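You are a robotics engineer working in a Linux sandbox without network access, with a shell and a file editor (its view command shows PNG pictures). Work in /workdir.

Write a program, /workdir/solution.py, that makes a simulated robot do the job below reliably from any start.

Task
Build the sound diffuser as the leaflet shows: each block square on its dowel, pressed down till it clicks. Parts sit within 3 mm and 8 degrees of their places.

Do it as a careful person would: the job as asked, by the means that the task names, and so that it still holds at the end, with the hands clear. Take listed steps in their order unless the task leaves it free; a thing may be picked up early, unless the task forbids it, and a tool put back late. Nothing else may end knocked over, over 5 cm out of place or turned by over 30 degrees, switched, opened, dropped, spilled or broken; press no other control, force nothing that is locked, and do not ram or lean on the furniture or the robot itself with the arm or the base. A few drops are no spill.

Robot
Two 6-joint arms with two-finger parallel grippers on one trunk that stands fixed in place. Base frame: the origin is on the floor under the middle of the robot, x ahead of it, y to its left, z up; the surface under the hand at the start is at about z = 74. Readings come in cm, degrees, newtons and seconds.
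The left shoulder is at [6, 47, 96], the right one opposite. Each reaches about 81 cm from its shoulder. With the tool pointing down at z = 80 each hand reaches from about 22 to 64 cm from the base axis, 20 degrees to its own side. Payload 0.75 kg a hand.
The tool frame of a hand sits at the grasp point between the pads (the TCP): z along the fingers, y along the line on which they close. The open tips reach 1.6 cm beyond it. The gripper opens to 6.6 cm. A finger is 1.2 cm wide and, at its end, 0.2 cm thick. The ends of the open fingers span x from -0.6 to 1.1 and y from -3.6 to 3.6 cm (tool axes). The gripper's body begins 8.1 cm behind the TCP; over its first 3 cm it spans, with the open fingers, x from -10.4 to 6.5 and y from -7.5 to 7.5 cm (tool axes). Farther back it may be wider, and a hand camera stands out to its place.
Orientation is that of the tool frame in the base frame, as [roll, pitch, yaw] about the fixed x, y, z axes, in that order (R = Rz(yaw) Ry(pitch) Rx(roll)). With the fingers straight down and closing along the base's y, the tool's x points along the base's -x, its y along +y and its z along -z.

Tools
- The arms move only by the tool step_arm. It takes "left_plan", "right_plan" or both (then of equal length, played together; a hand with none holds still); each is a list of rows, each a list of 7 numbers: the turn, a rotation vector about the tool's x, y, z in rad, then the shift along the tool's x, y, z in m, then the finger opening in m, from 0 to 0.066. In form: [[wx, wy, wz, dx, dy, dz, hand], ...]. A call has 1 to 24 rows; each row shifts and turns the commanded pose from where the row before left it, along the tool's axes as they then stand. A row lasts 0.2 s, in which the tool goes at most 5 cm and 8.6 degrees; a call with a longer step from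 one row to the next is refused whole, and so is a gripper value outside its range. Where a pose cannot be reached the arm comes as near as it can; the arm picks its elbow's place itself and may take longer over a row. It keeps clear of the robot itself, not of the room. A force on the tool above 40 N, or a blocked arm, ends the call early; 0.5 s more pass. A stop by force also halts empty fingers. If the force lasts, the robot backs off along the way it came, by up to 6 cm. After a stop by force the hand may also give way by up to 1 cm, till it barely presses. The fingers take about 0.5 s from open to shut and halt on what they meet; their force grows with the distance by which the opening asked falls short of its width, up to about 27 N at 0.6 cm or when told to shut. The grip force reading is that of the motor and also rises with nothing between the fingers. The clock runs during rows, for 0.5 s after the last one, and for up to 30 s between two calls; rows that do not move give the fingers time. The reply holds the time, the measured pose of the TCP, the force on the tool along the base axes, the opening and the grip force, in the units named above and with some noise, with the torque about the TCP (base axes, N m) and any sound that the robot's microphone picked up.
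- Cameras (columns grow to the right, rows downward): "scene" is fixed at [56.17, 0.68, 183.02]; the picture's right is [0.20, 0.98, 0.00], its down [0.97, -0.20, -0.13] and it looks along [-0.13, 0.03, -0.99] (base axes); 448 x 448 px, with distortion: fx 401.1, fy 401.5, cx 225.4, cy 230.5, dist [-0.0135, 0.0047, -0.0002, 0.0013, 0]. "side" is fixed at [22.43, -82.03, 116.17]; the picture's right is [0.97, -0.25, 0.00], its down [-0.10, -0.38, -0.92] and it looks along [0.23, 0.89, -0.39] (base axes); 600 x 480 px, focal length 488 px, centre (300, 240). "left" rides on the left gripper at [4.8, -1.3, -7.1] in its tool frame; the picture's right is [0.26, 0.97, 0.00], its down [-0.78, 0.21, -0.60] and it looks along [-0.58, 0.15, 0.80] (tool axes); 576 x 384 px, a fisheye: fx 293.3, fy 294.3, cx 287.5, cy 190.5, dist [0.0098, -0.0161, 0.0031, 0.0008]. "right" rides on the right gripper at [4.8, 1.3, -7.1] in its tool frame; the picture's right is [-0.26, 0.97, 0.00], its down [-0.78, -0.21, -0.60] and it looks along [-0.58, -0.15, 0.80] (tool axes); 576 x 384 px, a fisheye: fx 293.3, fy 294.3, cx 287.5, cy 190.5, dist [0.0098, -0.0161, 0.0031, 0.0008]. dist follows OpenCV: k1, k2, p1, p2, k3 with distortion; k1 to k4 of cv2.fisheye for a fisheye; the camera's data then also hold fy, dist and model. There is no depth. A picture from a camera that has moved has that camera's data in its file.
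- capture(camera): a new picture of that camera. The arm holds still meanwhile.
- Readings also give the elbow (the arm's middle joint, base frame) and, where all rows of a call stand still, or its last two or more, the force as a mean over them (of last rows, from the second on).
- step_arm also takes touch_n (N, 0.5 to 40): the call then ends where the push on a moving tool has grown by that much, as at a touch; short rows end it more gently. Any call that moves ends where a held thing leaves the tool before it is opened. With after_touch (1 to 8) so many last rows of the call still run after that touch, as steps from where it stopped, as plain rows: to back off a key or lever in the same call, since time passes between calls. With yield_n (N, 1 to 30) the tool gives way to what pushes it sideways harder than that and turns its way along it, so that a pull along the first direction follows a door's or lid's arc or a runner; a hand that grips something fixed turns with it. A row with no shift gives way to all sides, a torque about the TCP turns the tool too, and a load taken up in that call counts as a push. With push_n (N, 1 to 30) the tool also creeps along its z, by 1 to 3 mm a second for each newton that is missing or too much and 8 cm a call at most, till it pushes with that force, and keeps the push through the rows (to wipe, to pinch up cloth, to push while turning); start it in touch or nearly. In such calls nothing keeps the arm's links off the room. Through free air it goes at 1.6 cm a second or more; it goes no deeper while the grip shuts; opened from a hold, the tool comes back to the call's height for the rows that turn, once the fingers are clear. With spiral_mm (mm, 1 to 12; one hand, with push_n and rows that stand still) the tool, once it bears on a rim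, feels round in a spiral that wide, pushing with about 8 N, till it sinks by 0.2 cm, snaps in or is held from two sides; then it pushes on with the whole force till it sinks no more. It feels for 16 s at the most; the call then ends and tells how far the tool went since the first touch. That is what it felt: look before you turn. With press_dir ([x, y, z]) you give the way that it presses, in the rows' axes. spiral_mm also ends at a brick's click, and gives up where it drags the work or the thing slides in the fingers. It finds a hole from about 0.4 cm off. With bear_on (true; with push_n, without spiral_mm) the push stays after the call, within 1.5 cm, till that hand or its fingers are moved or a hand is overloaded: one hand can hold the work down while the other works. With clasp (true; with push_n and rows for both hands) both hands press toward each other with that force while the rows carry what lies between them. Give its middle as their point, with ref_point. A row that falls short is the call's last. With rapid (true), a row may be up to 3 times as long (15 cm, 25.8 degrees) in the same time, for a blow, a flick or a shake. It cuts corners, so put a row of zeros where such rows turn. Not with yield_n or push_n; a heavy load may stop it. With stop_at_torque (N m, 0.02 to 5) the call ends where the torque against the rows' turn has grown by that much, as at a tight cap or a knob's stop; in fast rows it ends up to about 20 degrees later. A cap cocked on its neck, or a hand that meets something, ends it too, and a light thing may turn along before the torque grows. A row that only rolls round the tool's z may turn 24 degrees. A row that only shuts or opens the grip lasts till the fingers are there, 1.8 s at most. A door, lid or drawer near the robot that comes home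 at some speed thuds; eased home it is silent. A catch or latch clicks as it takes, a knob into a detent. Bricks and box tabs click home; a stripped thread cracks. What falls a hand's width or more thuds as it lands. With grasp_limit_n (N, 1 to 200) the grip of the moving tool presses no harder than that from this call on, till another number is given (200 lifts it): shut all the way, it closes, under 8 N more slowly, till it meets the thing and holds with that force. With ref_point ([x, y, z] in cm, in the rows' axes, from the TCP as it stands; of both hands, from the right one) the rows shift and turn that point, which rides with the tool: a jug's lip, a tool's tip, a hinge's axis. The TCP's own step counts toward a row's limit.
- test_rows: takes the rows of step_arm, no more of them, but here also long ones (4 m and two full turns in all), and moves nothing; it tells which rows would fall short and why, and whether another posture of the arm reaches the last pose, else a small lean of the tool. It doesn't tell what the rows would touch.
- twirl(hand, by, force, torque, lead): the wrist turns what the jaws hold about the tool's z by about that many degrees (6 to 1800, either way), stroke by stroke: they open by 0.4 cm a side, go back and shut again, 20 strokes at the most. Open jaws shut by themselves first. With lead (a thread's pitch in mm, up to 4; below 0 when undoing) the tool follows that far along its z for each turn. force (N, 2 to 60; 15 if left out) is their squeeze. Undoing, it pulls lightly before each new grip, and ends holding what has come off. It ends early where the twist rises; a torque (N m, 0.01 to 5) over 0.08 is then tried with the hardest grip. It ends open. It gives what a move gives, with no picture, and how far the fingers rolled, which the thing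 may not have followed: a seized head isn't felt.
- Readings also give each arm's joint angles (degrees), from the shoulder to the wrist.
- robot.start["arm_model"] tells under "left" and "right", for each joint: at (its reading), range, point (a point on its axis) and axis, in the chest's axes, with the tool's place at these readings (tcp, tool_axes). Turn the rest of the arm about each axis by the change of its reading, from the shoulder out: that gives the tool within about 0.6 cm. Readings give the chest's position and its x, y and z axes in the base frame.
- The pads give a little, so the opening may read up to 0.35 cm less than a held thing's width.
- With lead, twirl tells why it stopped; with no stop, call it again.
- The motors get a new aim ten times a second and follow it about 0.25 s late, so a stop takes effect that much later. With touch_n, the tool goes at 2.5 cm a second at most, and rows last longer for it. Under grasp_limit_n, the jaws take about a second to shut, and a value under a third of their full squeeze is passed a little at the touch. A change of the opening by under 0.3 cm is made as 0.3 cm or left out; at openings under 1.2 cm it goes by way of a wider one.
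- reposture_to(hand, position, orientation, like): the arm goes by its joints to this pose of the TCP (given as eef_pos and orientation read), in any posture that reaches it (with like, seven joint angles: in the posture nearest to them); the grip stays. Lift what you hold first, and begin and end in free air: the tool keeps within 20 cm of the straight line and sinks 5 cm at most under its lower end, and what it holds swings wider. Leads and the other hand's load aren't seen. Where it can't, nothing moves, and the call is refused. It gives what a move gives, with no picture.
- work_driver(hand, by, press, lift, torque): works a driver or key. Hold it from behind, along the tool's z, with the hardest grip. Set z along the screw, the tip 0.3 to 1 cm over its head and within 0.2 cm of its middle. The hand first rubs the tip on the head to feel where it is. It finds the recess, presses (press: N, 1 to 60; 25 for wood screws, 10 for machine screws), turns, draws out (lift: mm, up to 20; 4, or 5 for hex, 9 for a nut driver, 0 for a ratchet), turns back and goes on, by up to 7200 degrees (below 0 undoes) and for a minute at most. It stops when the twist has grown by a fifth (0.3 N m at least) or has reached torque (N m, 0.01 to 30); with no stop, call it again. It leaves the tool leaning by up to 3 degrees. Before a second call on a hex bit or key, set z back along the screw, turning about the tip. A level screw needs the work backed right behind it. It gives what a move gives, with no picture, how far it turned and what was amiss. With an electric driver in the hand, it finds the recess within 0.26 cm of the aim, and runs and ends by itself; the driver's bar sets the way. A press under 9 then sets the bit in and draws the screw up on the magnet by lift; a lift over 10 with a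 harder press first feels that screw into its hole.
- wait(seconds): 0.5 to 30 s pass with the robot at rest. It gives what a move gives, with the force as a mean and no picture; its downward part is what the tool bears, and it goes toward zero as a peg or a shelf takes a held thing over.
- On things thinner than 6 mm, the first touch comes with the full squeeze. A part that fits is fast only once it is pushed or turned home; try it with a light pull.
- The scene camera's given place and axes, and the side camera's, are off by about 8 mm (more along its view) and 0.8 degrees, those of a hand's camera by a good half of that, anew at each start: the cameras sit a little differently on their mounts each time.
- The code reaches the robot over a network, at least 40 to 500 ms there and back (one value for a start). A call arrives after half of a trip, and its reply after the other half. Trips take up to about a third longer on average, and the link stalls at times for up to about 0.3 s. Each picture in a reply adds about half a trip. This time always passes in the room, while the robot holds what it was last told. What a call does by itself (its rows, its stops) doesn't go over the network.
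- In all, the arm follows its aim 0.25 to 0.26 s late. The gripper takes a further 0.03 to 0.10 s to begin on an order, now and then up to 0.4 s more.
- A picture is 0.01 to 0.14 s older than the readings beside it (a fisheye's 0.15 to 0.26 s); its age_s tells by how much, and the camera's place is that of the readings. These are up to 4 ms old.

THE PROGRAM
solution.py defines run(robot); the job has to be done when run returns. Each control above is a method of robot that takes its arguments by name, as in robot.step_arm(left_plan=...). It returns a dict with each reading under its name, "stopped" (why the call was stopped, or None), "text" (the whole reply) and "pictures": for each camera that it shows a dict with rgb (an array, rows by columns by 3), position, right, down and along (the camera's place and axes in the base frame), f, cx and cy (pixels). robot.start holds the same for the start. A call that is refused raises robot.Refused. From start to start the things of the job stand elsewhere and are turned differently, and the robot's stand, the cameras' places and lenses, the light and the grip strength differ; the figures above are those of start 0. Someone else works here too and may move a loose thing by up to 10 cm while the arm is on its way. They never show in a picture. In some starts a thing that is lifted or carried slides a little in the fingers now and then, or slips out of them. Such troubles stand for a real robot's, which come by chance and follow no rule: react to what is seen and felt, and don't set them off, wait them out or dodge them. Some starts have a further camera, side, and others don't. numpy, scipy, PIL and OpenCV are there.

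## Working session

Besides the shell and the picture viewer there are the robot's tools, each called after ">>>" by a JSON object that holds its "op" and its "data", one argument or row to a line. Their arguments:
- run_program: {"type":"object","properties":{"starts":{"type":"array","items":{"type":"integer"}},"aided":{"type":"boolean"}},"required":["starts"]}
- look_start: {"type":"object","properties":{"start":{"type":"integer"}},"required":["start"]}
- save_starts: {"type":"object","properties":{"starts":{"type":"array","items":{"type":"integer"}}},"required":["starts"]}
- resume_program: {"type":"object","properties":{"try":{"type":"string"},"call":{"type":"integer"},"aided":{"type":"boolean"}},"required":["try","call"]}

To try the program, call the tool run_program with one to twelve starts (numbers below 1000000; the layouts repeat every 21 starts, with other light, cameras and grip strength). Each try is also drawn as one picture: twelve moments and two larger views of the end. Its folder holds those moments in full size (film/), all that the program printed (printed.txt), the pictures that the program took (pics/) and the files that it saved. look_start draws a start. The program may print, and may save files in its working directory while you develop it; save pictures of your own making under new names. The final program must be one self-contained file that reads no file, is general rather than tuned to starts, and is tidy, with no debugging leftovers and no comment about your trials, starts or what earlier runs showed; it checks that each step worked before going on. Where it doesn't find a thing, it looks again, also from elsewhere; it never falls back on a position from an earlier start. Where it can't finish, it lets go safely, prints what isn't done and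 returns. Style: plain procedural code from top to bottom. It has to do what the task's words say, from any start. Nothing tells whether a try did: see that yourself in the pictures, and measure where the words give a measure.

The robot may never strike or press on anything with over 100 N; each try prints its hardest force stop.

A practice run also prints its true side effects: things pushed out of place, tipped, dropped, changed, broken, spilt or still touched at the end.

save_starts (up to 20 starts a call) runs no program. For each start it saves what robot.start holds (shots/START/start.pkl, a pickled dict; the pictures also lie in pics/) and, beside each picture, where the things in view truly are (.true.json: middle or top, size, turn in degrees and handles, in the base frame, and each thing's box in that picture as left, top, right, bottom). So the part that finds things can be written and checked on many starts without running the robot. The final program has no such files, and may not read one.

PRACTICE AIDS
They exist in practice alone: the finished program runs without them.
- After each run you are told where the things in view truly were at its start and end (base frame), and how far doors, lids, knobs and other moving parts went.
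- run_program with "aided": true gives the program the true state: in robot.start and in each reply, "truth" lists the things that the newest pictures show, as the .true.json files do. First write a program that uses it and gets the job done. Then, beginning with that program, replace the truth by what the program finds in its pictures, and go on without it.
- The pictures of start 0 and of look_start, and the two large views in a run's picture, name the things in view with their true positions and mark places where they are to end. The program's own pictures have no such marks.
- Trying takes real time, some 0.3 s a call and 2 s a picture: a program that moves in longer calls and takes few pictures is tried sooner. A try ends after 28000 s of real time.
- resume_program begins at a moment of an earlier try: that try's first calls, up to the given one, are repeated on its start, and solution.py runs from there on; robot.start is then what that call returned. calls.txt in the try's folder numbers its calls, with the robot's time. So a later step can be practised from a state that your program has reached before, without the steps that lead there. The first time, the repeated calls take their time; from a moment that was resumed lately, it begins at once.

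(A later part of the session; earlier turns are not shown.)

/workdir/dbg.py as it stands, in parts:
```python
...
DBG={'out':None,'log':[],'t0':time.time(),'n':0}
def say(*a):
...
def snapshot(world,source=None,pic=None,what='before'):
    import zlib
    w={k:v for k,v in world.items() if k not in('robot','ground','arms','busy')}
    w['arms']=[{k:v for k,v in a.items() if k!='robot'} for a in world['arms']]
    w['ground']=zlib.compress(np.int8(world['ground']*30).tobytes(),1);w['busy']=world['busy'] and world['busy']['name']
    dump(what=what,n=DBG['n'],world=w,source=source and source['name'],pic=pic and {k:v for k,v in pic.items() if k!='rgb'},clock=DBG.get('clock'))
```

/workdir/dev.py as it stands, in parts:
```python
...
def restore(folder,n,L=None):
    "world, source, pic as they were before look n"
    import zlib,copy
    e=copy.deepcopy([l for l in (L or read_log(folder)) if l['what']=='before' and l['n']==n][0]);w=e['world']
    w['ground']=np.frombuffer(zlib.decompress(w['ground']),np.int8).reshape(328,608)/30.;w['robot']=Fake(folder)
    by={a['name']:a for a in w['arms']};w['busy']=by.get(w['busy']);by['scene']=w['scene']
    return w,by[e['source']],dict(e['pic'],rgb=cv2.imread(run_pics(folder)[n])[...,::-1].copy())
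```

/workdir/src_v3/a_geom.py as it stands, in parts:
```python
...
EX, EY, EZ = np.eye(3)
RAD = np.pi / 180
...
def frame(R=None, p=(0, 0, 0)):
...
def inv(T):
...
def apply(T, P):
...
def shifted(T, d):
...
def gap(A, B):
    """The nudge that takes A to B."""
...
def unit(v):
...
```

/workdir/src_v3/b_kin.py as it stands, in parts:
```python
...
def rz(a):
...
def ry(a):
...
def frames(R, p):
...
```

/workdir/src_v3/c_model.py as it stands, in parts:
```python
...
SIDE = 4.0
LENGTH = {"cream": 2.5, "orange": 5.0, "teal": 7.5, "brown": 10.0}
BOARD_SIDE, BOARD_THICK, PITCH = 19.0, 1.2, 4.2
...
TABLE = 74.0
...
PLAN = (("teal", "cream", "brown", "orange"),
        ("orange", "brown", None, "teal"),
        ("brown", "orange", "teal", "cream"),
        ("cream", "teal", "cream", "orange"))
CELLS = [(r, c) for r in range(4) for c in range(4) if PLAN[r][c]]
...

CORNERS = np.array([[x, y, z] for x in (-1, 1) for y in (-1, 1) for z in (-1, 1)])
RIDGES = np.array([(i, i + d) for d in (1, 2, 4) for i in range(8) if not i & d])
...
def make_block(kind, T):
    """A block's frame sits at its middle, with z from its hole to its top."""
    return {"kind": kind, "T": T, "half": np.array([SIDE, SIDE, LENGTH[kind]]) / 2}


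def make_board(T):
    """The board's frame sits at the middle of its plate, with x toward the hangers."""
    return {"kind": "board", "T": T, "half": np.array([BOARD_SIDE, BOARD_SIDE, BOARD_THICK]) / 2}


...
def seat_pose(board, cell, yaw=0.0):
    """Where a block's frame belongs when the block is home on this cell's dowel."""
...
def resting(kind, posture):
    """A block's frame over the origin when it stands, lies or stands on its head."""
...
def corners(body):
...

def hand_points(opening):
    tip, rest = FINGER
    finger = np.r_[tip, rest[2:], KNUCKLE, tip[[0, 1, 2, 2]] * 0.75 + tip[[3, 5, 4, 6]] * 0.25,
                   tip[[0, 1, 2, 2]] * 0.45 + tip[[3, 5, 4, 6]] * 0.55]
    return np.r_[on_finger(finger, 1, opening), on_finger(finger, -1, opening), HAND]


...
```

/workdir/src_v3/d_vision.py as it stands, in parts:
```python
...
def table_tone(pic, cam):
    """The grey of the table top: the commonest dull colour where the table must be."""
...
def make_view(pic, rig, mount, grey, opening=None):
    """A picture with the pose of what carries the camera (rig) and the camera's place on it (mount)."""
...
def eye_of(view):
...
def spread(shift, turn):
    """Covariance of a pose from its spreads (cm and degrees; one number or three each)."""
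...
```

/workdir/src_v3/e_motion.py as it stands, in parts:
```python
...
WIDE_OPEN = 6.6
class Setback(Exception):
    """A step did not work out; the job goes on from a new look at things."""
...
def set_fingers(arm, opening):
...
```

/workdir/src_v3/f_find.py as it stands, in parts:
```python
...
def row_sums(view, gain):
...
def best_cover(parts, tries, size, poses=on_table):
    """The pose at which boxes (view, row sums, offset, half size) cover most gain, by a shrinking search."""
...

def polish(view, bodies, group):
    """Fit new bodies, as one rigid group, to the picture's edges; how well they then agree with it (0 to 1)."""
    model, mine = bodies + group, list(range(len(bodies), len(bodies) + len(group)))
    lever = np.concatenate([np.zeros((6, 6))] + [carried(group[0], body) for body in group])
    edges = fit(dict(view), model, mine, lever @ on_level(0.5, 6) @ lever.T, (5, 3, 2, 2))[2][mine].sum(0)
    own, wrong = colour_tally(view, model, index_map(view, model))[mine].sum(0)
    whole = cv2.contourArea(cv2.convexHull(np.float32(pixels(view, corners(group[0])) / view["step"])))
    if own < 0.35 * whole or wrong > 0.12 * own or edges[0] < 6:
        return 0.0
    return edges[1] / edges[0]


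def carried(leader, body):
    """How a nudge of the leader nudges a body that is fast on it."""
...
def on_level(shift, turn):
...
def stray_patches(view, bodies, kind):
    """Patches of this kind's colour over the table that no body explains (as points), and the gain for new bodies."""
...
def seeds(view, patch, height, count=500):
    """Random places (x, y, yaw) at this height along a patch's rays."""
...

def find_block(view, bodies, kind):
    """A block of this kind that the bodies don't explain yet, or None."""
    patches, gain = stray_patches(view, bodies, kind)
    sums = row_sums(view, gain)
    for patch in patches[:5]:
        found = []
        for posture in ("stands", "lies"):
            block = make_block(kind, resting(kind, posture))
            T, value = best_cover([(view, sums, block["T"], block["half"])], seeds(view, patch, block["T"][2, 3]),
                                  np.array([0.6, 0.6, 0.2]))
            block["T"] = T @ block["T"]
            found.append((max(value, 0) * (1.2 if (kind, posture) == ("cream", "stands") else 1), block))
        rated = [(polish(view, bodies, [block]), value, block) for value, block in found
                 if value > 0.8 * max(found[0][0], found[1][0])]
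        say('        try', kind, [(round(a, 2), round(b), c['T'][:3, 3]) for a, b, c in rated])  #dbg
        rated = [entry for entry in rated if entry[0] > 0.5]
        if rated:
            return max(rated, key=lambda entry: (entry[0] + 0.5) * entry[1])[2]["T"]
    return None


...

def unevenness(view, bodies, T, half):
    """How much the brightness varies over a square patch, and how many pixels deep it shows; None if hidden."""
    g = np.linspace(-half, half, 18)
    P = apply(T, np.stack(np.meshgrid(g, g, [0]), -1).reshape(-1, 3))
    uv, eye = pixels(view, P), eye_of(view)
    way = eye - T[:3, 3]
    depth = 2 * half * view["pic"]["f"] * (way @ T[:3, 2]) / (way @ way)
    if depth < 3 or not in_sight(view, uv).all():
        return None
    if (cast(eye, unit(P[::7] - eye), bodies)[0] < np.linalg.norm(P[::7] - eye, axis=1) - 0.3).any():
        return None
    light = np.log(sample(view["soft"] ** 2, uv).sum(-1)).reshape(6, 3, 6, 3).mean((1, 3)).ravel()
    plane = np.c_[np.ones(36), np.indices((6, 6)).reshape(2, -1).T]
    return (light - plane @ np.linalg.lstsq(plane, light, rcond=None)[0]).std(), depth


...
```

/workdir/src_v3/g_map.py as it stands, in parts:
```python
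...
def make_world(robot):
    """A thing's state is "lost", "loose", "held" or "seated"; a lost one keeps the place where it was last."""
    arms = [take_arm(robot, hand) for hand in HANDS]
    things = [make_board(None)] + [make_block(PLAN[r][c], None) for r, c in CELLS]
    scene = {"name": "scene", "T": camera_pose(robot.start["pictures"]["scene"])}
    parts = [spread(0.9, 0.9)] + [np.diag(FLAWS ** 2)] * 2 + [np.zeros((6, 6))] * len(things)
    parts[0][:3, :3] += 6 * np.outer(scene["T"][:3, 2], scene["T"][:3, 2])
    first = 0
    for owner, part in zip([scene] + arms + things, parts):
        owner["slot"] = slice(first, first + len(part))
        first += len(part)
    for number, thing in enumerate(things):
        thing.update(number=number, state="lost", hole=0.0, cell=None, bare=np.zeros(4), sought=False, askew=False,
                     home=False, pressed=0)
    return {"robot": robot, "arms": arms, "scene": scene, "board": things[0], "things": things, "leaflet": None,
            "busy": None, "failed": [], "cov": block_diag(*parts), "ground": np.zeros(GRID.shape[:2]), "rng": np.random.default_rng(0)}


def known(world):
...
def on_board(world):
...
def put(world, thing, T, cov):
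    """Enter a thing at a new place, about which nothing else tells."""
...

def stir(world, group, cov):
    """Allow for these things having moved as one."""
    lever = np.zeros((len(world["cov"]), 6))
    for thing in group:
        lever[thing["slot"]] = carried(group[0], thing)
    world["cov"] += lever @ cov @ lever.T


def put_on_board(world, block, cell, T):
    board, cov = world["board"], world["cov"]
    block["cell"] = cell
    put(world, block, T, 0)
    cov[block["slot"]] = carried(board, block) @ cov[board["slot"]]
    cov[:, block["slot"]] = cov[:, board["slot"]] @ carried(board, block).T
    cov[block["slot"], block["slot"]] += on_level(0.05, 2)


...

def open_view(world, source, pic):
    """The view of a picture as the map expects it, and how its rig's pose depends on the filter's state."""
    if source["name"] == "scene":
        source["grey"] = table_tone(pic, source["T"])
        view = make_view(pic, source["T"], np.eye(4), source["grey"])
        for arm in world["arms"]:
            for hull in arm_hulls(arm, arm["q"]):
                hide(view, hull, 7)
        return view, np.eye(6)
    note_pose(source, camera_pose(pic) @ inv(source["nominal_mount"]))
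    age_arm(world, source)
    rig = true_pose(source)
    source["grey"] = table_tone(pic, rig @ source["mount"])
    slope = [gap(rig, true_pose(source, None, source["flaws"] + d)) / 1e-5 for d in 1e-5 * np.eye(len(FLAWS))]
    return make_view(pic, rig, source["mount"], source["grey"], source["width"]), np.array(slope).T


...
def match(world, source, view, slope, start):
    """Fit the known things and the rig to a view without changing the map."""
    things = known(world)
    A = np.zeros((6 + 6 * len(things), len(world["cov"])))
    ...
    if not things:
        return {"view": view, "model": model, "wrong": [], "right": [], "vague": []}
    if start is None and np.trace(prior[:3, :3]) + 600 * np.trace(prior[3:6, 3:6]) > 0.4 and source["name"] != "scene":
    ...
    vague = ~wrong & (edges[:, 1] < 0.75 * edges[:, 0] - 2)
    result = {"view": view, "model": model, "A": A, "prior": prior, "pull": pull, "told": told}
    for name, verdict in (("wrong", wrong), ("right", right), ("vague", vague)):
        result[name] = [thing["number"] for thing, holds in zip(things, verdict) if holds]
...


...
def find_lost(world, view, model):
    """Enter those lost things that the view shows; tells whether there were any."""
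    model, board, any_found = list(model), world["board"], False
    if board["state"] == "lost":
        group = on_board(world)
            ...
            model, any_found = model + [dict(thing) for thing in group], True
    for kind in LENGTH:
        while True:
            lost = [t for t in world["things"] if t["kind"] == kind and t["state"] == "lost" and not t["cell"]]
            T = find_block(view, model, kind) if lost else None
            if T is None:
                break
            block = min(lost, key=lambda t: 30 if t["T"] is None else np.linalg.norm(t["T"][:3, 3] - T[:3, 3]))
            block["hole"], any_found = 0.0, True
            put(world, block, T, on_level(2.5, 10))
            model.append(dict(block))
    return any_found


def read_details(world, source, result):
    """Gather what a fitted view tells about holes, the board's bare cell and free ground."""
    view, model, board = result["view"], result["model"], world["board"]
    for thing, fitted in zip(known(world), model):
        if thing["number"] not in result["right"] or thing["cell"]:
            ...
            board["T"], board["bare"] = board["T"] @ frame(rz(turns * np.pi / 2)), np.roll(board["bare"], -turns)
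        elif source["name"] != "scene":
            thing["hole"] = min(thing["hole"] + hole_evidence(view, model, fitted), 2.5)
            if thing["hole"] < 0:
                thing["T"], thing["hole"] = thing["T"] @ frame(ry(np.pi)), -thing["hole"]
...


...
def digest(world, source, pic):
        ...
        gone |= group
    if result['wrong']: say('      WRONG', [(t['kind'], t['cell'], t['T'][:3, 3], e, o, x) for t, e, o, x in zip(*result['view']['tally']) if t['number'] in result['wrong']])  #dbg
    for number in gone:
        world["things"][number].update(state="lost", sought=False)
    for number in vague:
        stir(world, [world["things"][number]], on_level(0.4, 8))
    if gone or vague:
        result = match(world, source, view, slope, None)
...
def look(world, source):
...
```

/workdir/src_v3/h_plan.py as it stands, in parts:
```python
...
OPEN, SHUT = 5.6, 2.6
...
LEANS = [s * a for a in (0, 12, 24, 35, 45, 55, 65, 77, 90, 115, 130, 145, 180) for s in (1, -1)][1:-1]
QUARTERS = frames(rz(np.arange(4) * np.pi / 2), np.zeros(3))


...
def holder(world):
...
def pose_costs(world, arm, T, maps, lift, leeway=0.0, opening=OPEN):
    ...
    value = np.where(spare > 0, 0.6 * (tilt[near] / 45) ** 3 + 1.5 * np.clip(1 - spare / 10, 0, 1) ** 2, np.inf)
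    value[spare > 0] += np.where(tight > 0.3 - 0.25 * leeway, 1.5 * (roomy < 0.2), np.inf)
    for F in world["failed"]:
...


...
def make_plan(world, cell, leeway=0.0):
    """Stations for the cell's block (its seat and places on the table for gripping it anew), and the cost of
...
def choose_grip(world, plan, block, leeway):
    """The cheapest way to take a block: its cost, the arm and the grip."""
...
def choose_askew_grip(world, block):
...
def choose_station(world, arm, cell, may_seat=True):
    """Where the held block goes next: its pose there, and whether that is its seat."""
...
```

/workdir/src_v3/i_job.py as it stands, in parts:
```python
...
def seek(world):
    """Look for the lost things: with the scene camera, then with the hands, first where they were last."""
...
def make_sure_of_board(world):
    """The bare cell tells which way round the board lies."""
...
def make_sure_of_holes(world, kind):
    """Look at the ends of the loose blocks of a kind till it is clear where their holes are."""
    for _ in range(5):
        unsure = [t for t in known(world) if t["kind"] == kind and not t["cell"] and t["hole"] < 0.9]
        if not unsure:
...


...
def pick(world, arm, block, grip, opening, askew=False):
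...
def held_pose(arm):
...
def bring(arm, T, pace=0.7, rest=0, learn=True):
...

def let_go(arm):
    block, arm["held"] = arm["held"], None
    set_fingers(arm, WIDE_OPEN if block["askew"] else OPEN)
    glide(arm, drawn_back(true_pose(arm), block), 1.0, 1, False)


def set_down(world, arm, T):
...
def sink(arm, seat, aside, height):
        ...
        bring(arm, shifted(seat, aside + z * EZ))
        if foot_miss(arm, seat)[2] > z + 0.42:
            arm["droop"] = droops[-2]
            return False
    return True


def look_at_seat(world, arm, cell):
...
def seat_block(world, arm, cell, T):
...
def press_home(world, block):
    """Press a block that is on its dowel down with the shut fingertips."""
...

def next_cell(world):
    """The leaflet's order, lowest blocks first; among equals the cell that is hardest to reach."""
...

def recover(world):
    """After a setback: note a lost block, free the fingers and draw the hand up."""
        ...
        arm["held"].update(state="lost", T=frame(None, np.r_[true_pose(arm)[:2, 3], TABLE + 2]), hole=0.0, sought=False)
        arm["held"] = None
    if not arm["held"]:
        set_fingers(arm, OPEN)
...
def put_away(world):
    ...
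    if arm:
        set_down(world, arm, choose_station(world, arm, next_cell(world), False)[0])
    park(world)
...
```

```bash
cd /workdir && cat > sub.py <<'EOF'
def sub(path, old, new, count=1):
    path='/workdir/src/'+path
    s=open(path).read()
    assert s.count(old)>=1, (path, old[:60])
    assert count!=1 or s.count(old)==1, (path, 'many', old[:60])
    open(path,'w').write(s.replace(old,new))
def swap(path, first, nxt, new):
    "replace from the line starting with first up to (not including) nxt"
    path='/workdir/src/'+path
    s=open(path).read();a=s.index(first);b=s.index(nxt,a+1) if nxt else len(s)
    open(path,'w').write(s[:a]+new+s[b:])
EOF
python3 - <<'EOF'
from sub import *
# steady grey
sub('g_map.py','''        source["grey"] = table_tone(pic, source["T"])
        view = make_view(pic, source["T"], np.eye(4), source["grey"])
''','''        view = make_view(pic, source["T"], np.eye(4), steady_grey(source, pic, source["T"]))
''')
sub('g_map.py','''    source["grey"] = table_tone(pic, rig @ source["mount"])
''','''    grey = steady_grey(source, pic, rig @ source["mount"])
''')
sub('g_map.py','''source["mount"], source["grey"], source["width"])''','''source["mount"], grey, source["width"])''')
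sub('g_map.py','''def open_view(''','''def steady_grey(source, pic, cam):
    """A camera's colour cast stays the same; only the brightness of the table changes a little."""
    source.setdefault("greys", []).append(table_tone(pic, cam))
    usual = np.median(source["greys"], 0)
    source["grey"] = usual  #dbg
    return usual + np.clip(source["greys"][-1] - usual, -0.2, 0.2) * [1, 0, 0]


def open_view(''')
# straight elbow, repeated step
sub('h_plan.py','''    value[spare > 0] += np.where''','''    value += 1.5 * np.clip((45 * RAD + arm["crook"] - q[0, :, 2]) / (20 * RAD), 0, 1) ** 2
    value[spare > 0] += np.where''')
sub('i_job.py','''        if foot_miss(arm, seat)[2] > z + 0.42:
            arm["droop"] = droops[-2]
            return False
''','''        if foot_miss(arm, seat)[2] > z + 0.42:
            arm["droop"] = droops[-2]
            bring(arm, shifted(seat, aside + z * EZ), learn=False)
        if foot_miss(arm, seat)[2] > z + 0.42:
            return False
''')
# model helpers
sub('h_plan.py','''QUARTERS = frames(rz(np.arange(4) * np.pi / 2), np.zeros(3))
''','')
sub('c_model.py','''CORNERS = np.array''','''QUARTERS = frames(rz(np.arange(4) * np.pi / 2), np.zeros(3))
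CORNERS = np.array''')
sub('c_model.py','''def hand_points(''','''def collides(body, others):
    """Whether a box reaches well into the table or into other boxes."""
    P = apply(body["T"], (np.indices((5, 5, 5)).reshape(3, -1).T / 2 - 1) * (body["half"] - 0.45))
    return P[:, 2].min() < TABLE - 0.2 or any((abs(apply(inv(b["T"]), P)) < b["half"]).all(1).any() for b in others)


def named_like(T, old):
    """Of the eight frames that describe a block at T, the one nearest to the old one."""
    return max(np.r_[T @ QUARTERS, T @ frame(ry(np.pi)) @ QUARTERS], key=lambda U: (U * old)[:3, :3].sum())


def hand_points(''')
# finder
sub('f_find.py','''def polish(view, bodies, group):''','''def polish(view, bodies, group, cov):''')
sub('f_find.py','''lever @ on_level(0.5, 6) @ lever.T''','''lever @ cov @ lever.T''')
swap('f_find.py','def find_block(','def unevenness(','''def tilted_block(views, bodies, kind, patch):
    """The block, leaning or on top of something, that covers most of its colour round a patch of the last view."""
    block, rng = make_block(kind, None), np.random.default_rng(0)
    parts = [(view, row_sums(view, stray_patches(view, bodies, kind)[1]), np.eye(4), block["half"]) for view in views]
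    eye, ray = eye_of(views[-1]), unit(patch.mean(0))
    sideways = unit(np.cross(ray, EX))
    axes, size = np.array([ray, sideways, np.cross(ray, sideways)]), np.array([1.2, 0.5, 0.5, 0.25, 0.25, 0.25])
    tries = np.c_[(rng.uniform(TABLE + 1, TABLE + 13, 3000) - eye[2]) / ray[2], rng.normal(size=(3000, 2)),
                  Rotation.random(3000, rng).as_rotvec()]
    T = best_cover(parts, tries, size, lambda t: frames(Rotation.from_rotvec(t[:, 3:]).as_matrix(), eye + t[:, :3] @ axes))[0]
    T = best_cover(parts, np.r_[np.zeros((1, 6)), rng.normal(size=(300, 6)) * size / 2], size / 2, lambda t: frames(
        Rotation.from_rotvec(t[:, 3:]).as_matrix() @ T[:3, :3], T[:3, 3] + t[:, :3] @ axes))[0]
    return dict(block, T=T, level=False)


def find_block(views, bodies, kind, may_lean):
    """A block of this kind in the last view that the bodies don't explain yet, or None."""
    view = views[-1]
    patches, gain = stray_patches(view, bodies, kind)
    sums = row_sums(view, gain)
    for patch in patches[:5]:
        found = []
        for posture in ("stands", "lies"):
            block = make_block(kind, resting(kind, posture))
            T, value = best_cover([(view, sums, block["T"], block["half"])], seeds(view, patch, block["T"][2, 3]),
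                                  np.array([0.6, 0.6, 0.2]))
            block["T"] = T @ block["T"]
            found.append((max(value, 0) * (1.2 if (kind, posture) == ("cream", "stands") else 1), block))
        rated = [(polish(view, bodies, [block], on_level(0.5, 6)), value, block) for value, block in found
                 if value > 0.8 * max(found[0][0], found[1][0])]
        say('        try', kind, [(round(a, 2), round(b), c['T'][:3, 3], collides(c, bodies)) for a, b, c in rated])  #dbg
        rated = [entry for entry in rated if entry[0] > 0.5 and not collides(entry[2], bodies)]
        support, _, block = max(rated, key=lambda entry: (entry[0] + 0.5) * entry[1], default=(0.5, 0, None))
        if may_lean and support < 0.85 and len(patch) > 60:
            tilted = tilted_block(views, bodies, kind, patch)
            rival = polish(view, bodies, [tilted], spread(0.4, 5))
            say('        tilted', kind, round(rival, 2), tilted['T'][:3, 3], tilted['T'][:3, 2], collides(tilted, bodies), len(views))  #dbg
            if rival > support + 0.1 and not collides(tilted, bodies):
                block = tilted
        if block:
            return block
    return None


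def find_board(view, bodies, group):
    """The board's pose, or None; the group is the board and the blocks on it, as they stood last."""
    offsets = [frame(None, EZ * (TABLE + BOARD_THICK / 2))]
    offsets += [offsets[0] @ inv(group[0]["T"]) @ body["T"] for body in group[1:]]
    strays = {body["kind"]: stray_patches(view, bodies, body["kind"]) for body in group}
    patches = [patch for kind in strays for patch in strays[kind][0]]
    if not patches:
        return None
    parts = [(view, row_sums(view, strays[body["kind"]][1]), offset, body["half"]) for body, offset in zip(group, offsets)]
    T = best_cover(parts, seeds(view, np.concatenate(patches), TABLE + 2, 1500), np.array([1.5, 1.5, 0.15]))[0]
    rated = []
    for U in T @ QUARTERS[:4 if len(group) > 1 else 1]:
        moved = [dict(body, T=U @ offset) for body, offset in zip(group, offsets)]
        support = polish(view, bodies, moved, on_level(0.5, 6))
        as_before = len(group) > 1 and U[:3, 0] @ group[0]["T"][:3, 0] > 0.7
        rated += [(support + 0.12 * as_before, moved[0]["T"])] * int(support > 0.55)
    return max(rated, key=lambda entry: entry[0], default=(0, None))[1]


''')
sub('c_model.py','''"half": np.array([SIDE, SIDE, LENGTH[kind]]) / 2}''','''"half": np.array([SIDE, SIDE, LENGTH[kind]]) / 2, "level": True}''')
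sub('c_model.py','''"half": np.array([BOARD_SIDE, BOARD_SIDE, BOARD_THICK]) / 2}''','''"half": np.array([BOARD_SIDE, BOARD_SIDE, BOARD_THICK]) / 2, "level": True}''')
swap('g_map.py','''    for kind in LENGTH:
        while True:''','def read_details','''    for kind in LENGTH:
        while True:
            lost = [t for t in world["things"] if t["kind"] == kind and t["state"] == "lost" and not t["cell"]]
            moved = any(block["T"] is not None for block in lost)
            found = find_block(world["views"] + [view], model, kind, moved and near) if lost else None
            if found is None:
                break
            block = min(lost, key=lambda t: 30 if t["T"] is None else np.linalg.norm(t["T"][:3, 3] - found["T"][:3, 3]))
            T = found["T"] if block["T"] is None else named_like(found["T"], block["T"])
            as_before = block["T"] is not None and (abs(gap(block["T"], T)) < [1.5, 1.5, 1.5, 0.5, 0.5, 0.5]).all()
            block.update(hole=block["hole"] * as_before, level=found["level"], sure=block["T"] is None)
            put(world, block, T, on_level(2.5, 10) if block["level"] else spread(1.0, 8))
            model, any_found = model + [dict(block)], True
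    return any_found


''')
sub('g_map.py','''    model, board, any_found = list(model), world["board"], False
''','''    board, near, any_found = world["board"], view["pic"].get("model") == "fisheye", False
''')
sub('g_map.py','''    lever = np.zeros((len(world["cov"]), 6))
    for thing in group:
        lever[thing["slot"]] = carried(group[0], thing)
    world["cov"] += lever @ cov @ lever.T
''','''    lever = np.zeros((len(world["cov"]), 6))
    for thing in group:
        lever[thing["slot"]] = carried(group[0], thing)
    world["cov"] += lever @ (on_level(shift, turn) if group[0]["level"] else spread(shift, turn)) @ lever.T
''')
sub('g_map.py','def stir(world, group, cov):','def stir(world, group, shift, turn):')
import re
for f in ('g_map.py','i_job.py'):
    s=open('src/'+f).read()
    s=re.sub(r'(stir\(world, .*), on_level\(([\d.]+), ([\d.]+)\)\)',r'\1, \2, \3)',s)
    open('src/'+f,'w').write(s)
sub('g_map.py','''home=False, pressed=0)''','''home=False, pressed=0, sure=True)''')
sub('g_map.py','''"busy": None, "failed": [],''','''"busy": None, "failed": [], "views": [],''')
sub('g_map.py','''    result = {"view": view, "model": model, "A": A''','''    sharp = (edges[:, 0] > 30) & (edges[:, 1] > 0.8 * edges[:, 0])
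    result = {"view": view, "model": model, "A": A''')
sub('g_map.py','''("right", right), ("vague", vague)):''','''("right", right), ("vague", vague), ("sharp", sharp)):''')
sub('g_map.py','''"wrong": [], "right": [], "vague": []}''','''"wrong": [], "right": [], "vague": [], "sharp": []}''')
sub('g_map.py','''    if result['wrong']: say(''','''    if source["name"] != "scene":
        gone |= {number for number in vague if not world["things"][number]["sure"]}
    if result['wrong']: say(''')
sub('g_map.py','''        world["things"][number].update(state="lost", sought=False)
''','''        world["things"][number].update(state="lost", sought=False)
        if world["things"][number]["sure"]:
            world["views"] = []
''')
sub('g_map.py','''    read_details(world, source, result)
''','''    read_details(world, source, result)
    world["views"] = world["views"][-2:] + [result["view"]]
''')
sub('g_map.py','''        elif source["name"] != "scene":
            thing["hole"]''','''        elif source["name"] != "scene":
            thing["sure"] |= thing["number"] in result["sharp"]
            thing["hole"]''')
sub('g_map.py','''    block["cell"] = cell
''','''    block.update(cell=cell, level=True, sure=True)
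''')
# job
sub('i_job.py','''and not t["cell"] and t["hole"] < 0.9]''','''and not t["cell"] and t["hole"] * t["sure"] < 0.9]''')
sub('i_job.py','''    let_go(arm)
    look(world, arm)


def foot_miss''','''    block.update(level=True, sure=True)
    let_go(arm)
    look(world, arm)


def foot_miss''')
sub('i_job.py','''        arm["held"] = None
    if not arm["held"]:''','''        arm["held"], world["views"] = None, []
    if not arm["held"]:''')
swap('i_job.py','def next_cell(','def recover(','''def next_cell(world, kind=None):
    """The leaflet's order, lowest blocks first; among equals the cell that is hardest to reach."""
    taken = [thing["cell"] for thing in world["things"]]
    free = [cell for cell in CELLS if cell not in taken and kind in (None, PLAN[cell[0]][cell[1]])]
    return min(free, default=None, key=lambda cell: (
        LENGTH[PLAN[cell[0]][cell[1]]],
        -min(np.linalg.norm(seat_pose(world["board"], cell)[:3, 3] - arm["shoulder"]) for arm in world["arms"])))


def loose(world, kind=None):
    return [t for t in known(world) if not t["cell"] and t["kind"] in ((kind,) if kind else LENGTH)]


def note_fallen_onto_dowels(world):
    """A block that slipped right over its dowel only needs pressing."""
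    for block in loose(world):
        cell = min(CELLS, key=lambda cell: np.linalg.norm(gap(seat_pose(world["board"], cell), block["T"])[:2]))
        seat = seat_pose(world["board"], cell)
        off = abs(gap(seat, named_like(block["T"], seat)))
        if PLAN[cell[0]][cell[1]] == block["kind"] and (off < [0.35, 0.35, 0.7, 0.1, 0.1, 0.1]).all() \\
                and cell not in [thing["cell"] for thing in world["things"]]:
            put_on_board(world, block, cell, seat)


def fetch(world, blocks):
    """Take up that one of these blocks of a kind which gets to its cell most easily; tells whether one can be taken."""
    cell = next_cell(world, blocks[0]["kind"])
    clear = [block for block in blocks if block["hole"] >= 0.5]
    for leeway in (0.0, 1.0) if clear else ():
        plan = make_plan(world, cell, leeway)
        (cost, arm, grip), block = min(((choose_grip(world, plan, b, leeway), b) for b in clear), key=lambda e: e[0][0])
        say('  FETCH', cell, block['kind'], block['T'][:3, 3], block['T'][:3, 2], 'cost %.1f' % cost, arm['name'], 'grip', grip[:3, 3], grip[:3, 2], grip[:3, 0], 'clock', DBG.get('clock'))  #dbg
        if np.isfinite(cost):
            pick(world, arm, block, grip, OPEN - 0.7 * leeway)
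            return True
    for block in blocks:
        cost, arm, grip = choose_askew_grip(world, block)
        say('  HAUL', block['T'][:3, 3], block['T'][:3, 2], 'cost %.1f' % cost, arm['name'], 'grip', grip[:3, 3], grip[:3, 2], grip[:3, 1])  #dbg
        if np.isfinite(cost):
            pick(world, arm, block, grip, WIDE_OPEN, True)
            return True
    return False


def take_next(world):
    """Take a block that has fallen on or against something, else one for the next cell."""
    cell, board = next_cell(world), world["board"]
    kind, site = PLAN[cell[0]][cell[1]], dict(board, half=board["half"] + [0.5, 0.5, 15])
    make_sure_of_holes(world, kind)
    for block in sorted(loose(world), key=lambda block: -block["T"][2, 3]):
        if (not block["level"] and block["kind"] == kind or collides(block, [site])) and fetch(world, [block]):
            return
    if not loose(world, kind) or not fetch(world, loose(world, kind)):
        for thing in lost(world):
            thing["sought"] = False
        raise Setback("no %s block can be taken" % kind)


def next_step(world):
    """Do the next piece of the job; tells whether any was left."""
    arm = holder(world)
    if arm and world["board"]["state"] != "lost":
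        cell = next_cell(world, arm["held"]["kind"])
        T, is_seat = choose_station(world, arm, cell, cell == next_cell(world))
        if is_seat:
            seat_block(world, arm, cell, T)
        else:
            set_down(world, arm, T)
        return True
    look(world, world["scene"])
    if any(not thing["sought"] for thing in lost(world)) or world["board"]["state"] == "lost":
        seek(world)
    make_sure_of_board(world)
    if arm:
        return True
    note_fallen_onto_dowels(world)
    unclicked = [block for block in on_board(world)[1:] if not block["home"] and block["pressed"] < 2]
    if unclicked:
        press_home(world, unclicked[0])
    elif next_cell(world):
        take_next(world)
    return bool(unclicked or next_cell(world))


''')
sub('i_job.py','''        unsure = [t for t in known(world) if t["kind"] == kind and not t["cell"] and t["hole"] * t["sure"] < 0.9]''','''        unsure = [block for block in loose(world, kind) if block["hole"] * block["sure"] < 0.9]''')
sub('i_job.py','''choose_station(world, arm, next_cell(world), False)[0])''','''choose_station(world, arm, next_cell(world, arm["held"]["kind"]), False)[0])''')
s=open('dbg.py').read()
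s=s.replace("('robot','ground','arms','busy')","('robot','ground','arms','busy','views')")
s=s.replace("w['busy']=world['busy'] and world['busy']['name']","w['busy']=world['busy'] and world['busy']['name'];w['nviews']=len(world['views'])")
open('dbg.py','w').write(s)
s=open('dev.py').read()
s=s.replace("by['scene']=w['scene']","by['scene']=w['scene'];w['views']=[];w.setdefault('failed',[])")
open('dev.py','w').write(s)
EOF
cat > drops.py <<'EOF'
# practice only: let the held block go at random moments to exercise the recovery
_send=send
DROP={'rng':None,'n':0}
def send(arm,poses,**options):
    if DROP['rng'] is None: DROP['rng']=np.random.default_rng(int(abs(arm['robot'].start['left_eef_pos'][2])*1000))
    r=DROP['rng']
    lifted=arm['held'] and corners(dict(arm['held'],T=held_pose(arm)))[:,2].min()>TABLE+1.5
    if lifted and arm['opening']==SHUT and DROP['n']<DROP_MAX and r.random()<(DROP_P if len(poses)>6 else DROP_P/40):
        k=int(r.integers(1,len(poses)+1));DROP['n']+=1
        _send(arm,poses[:k])
        say('DROP',arm['held']['kind'],'row',k,'of',len(poses),held_pose(arm)[:3,3],DBG.get('clock'))
        set_fingers(arm,5.2);set_fingers(arm,SHUT);_send(arm,[arm['aim']])
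        raise Setback('injected drop')
    return _send(arm,poses,**options)
DROP_P,DROP_MAX=0.3,8
EOF
python3 build.py drops.py && python3 t23.py 3 8 | cut -c1-200 && grep -n "stir(" src/*.py
```

```text
3 leaflet [66.05 -1.68] steps 19 8s  c24 c12 c24 c35 o65 . o45 o65 . o65 t55 t55 t55 . t24 b55 b45 <haul [70.3 27.2] 6.0 cant 27> .! b45
8 leaflet [67.43  6.67] steps 19 9s  c24 c24 c12 . c0 o45 . o45 o65 <haul [ 73.8 -19.5] 3.1 cant 0> .! o55 t45 t45 t55 t55 b45 b45 . b55
src/g_map.py:42:def stir(world, group, shift, turn):
src/g_map.py:154:            stir(world, group, 2.5, 6)
src/g_map.py:253:        stir(world, on_board(world) if thing is world["board"] else [thing], 0.015, 0.08)
src/g_map.py:271:        stir(world, [world["things"][number]], 0.4, 8)
src/i_job.py:130:        stir(world, [block], 0.25, 4)
src/i_job.py:299:    stir(world, on_board(world), 0.1, 0.7)
```

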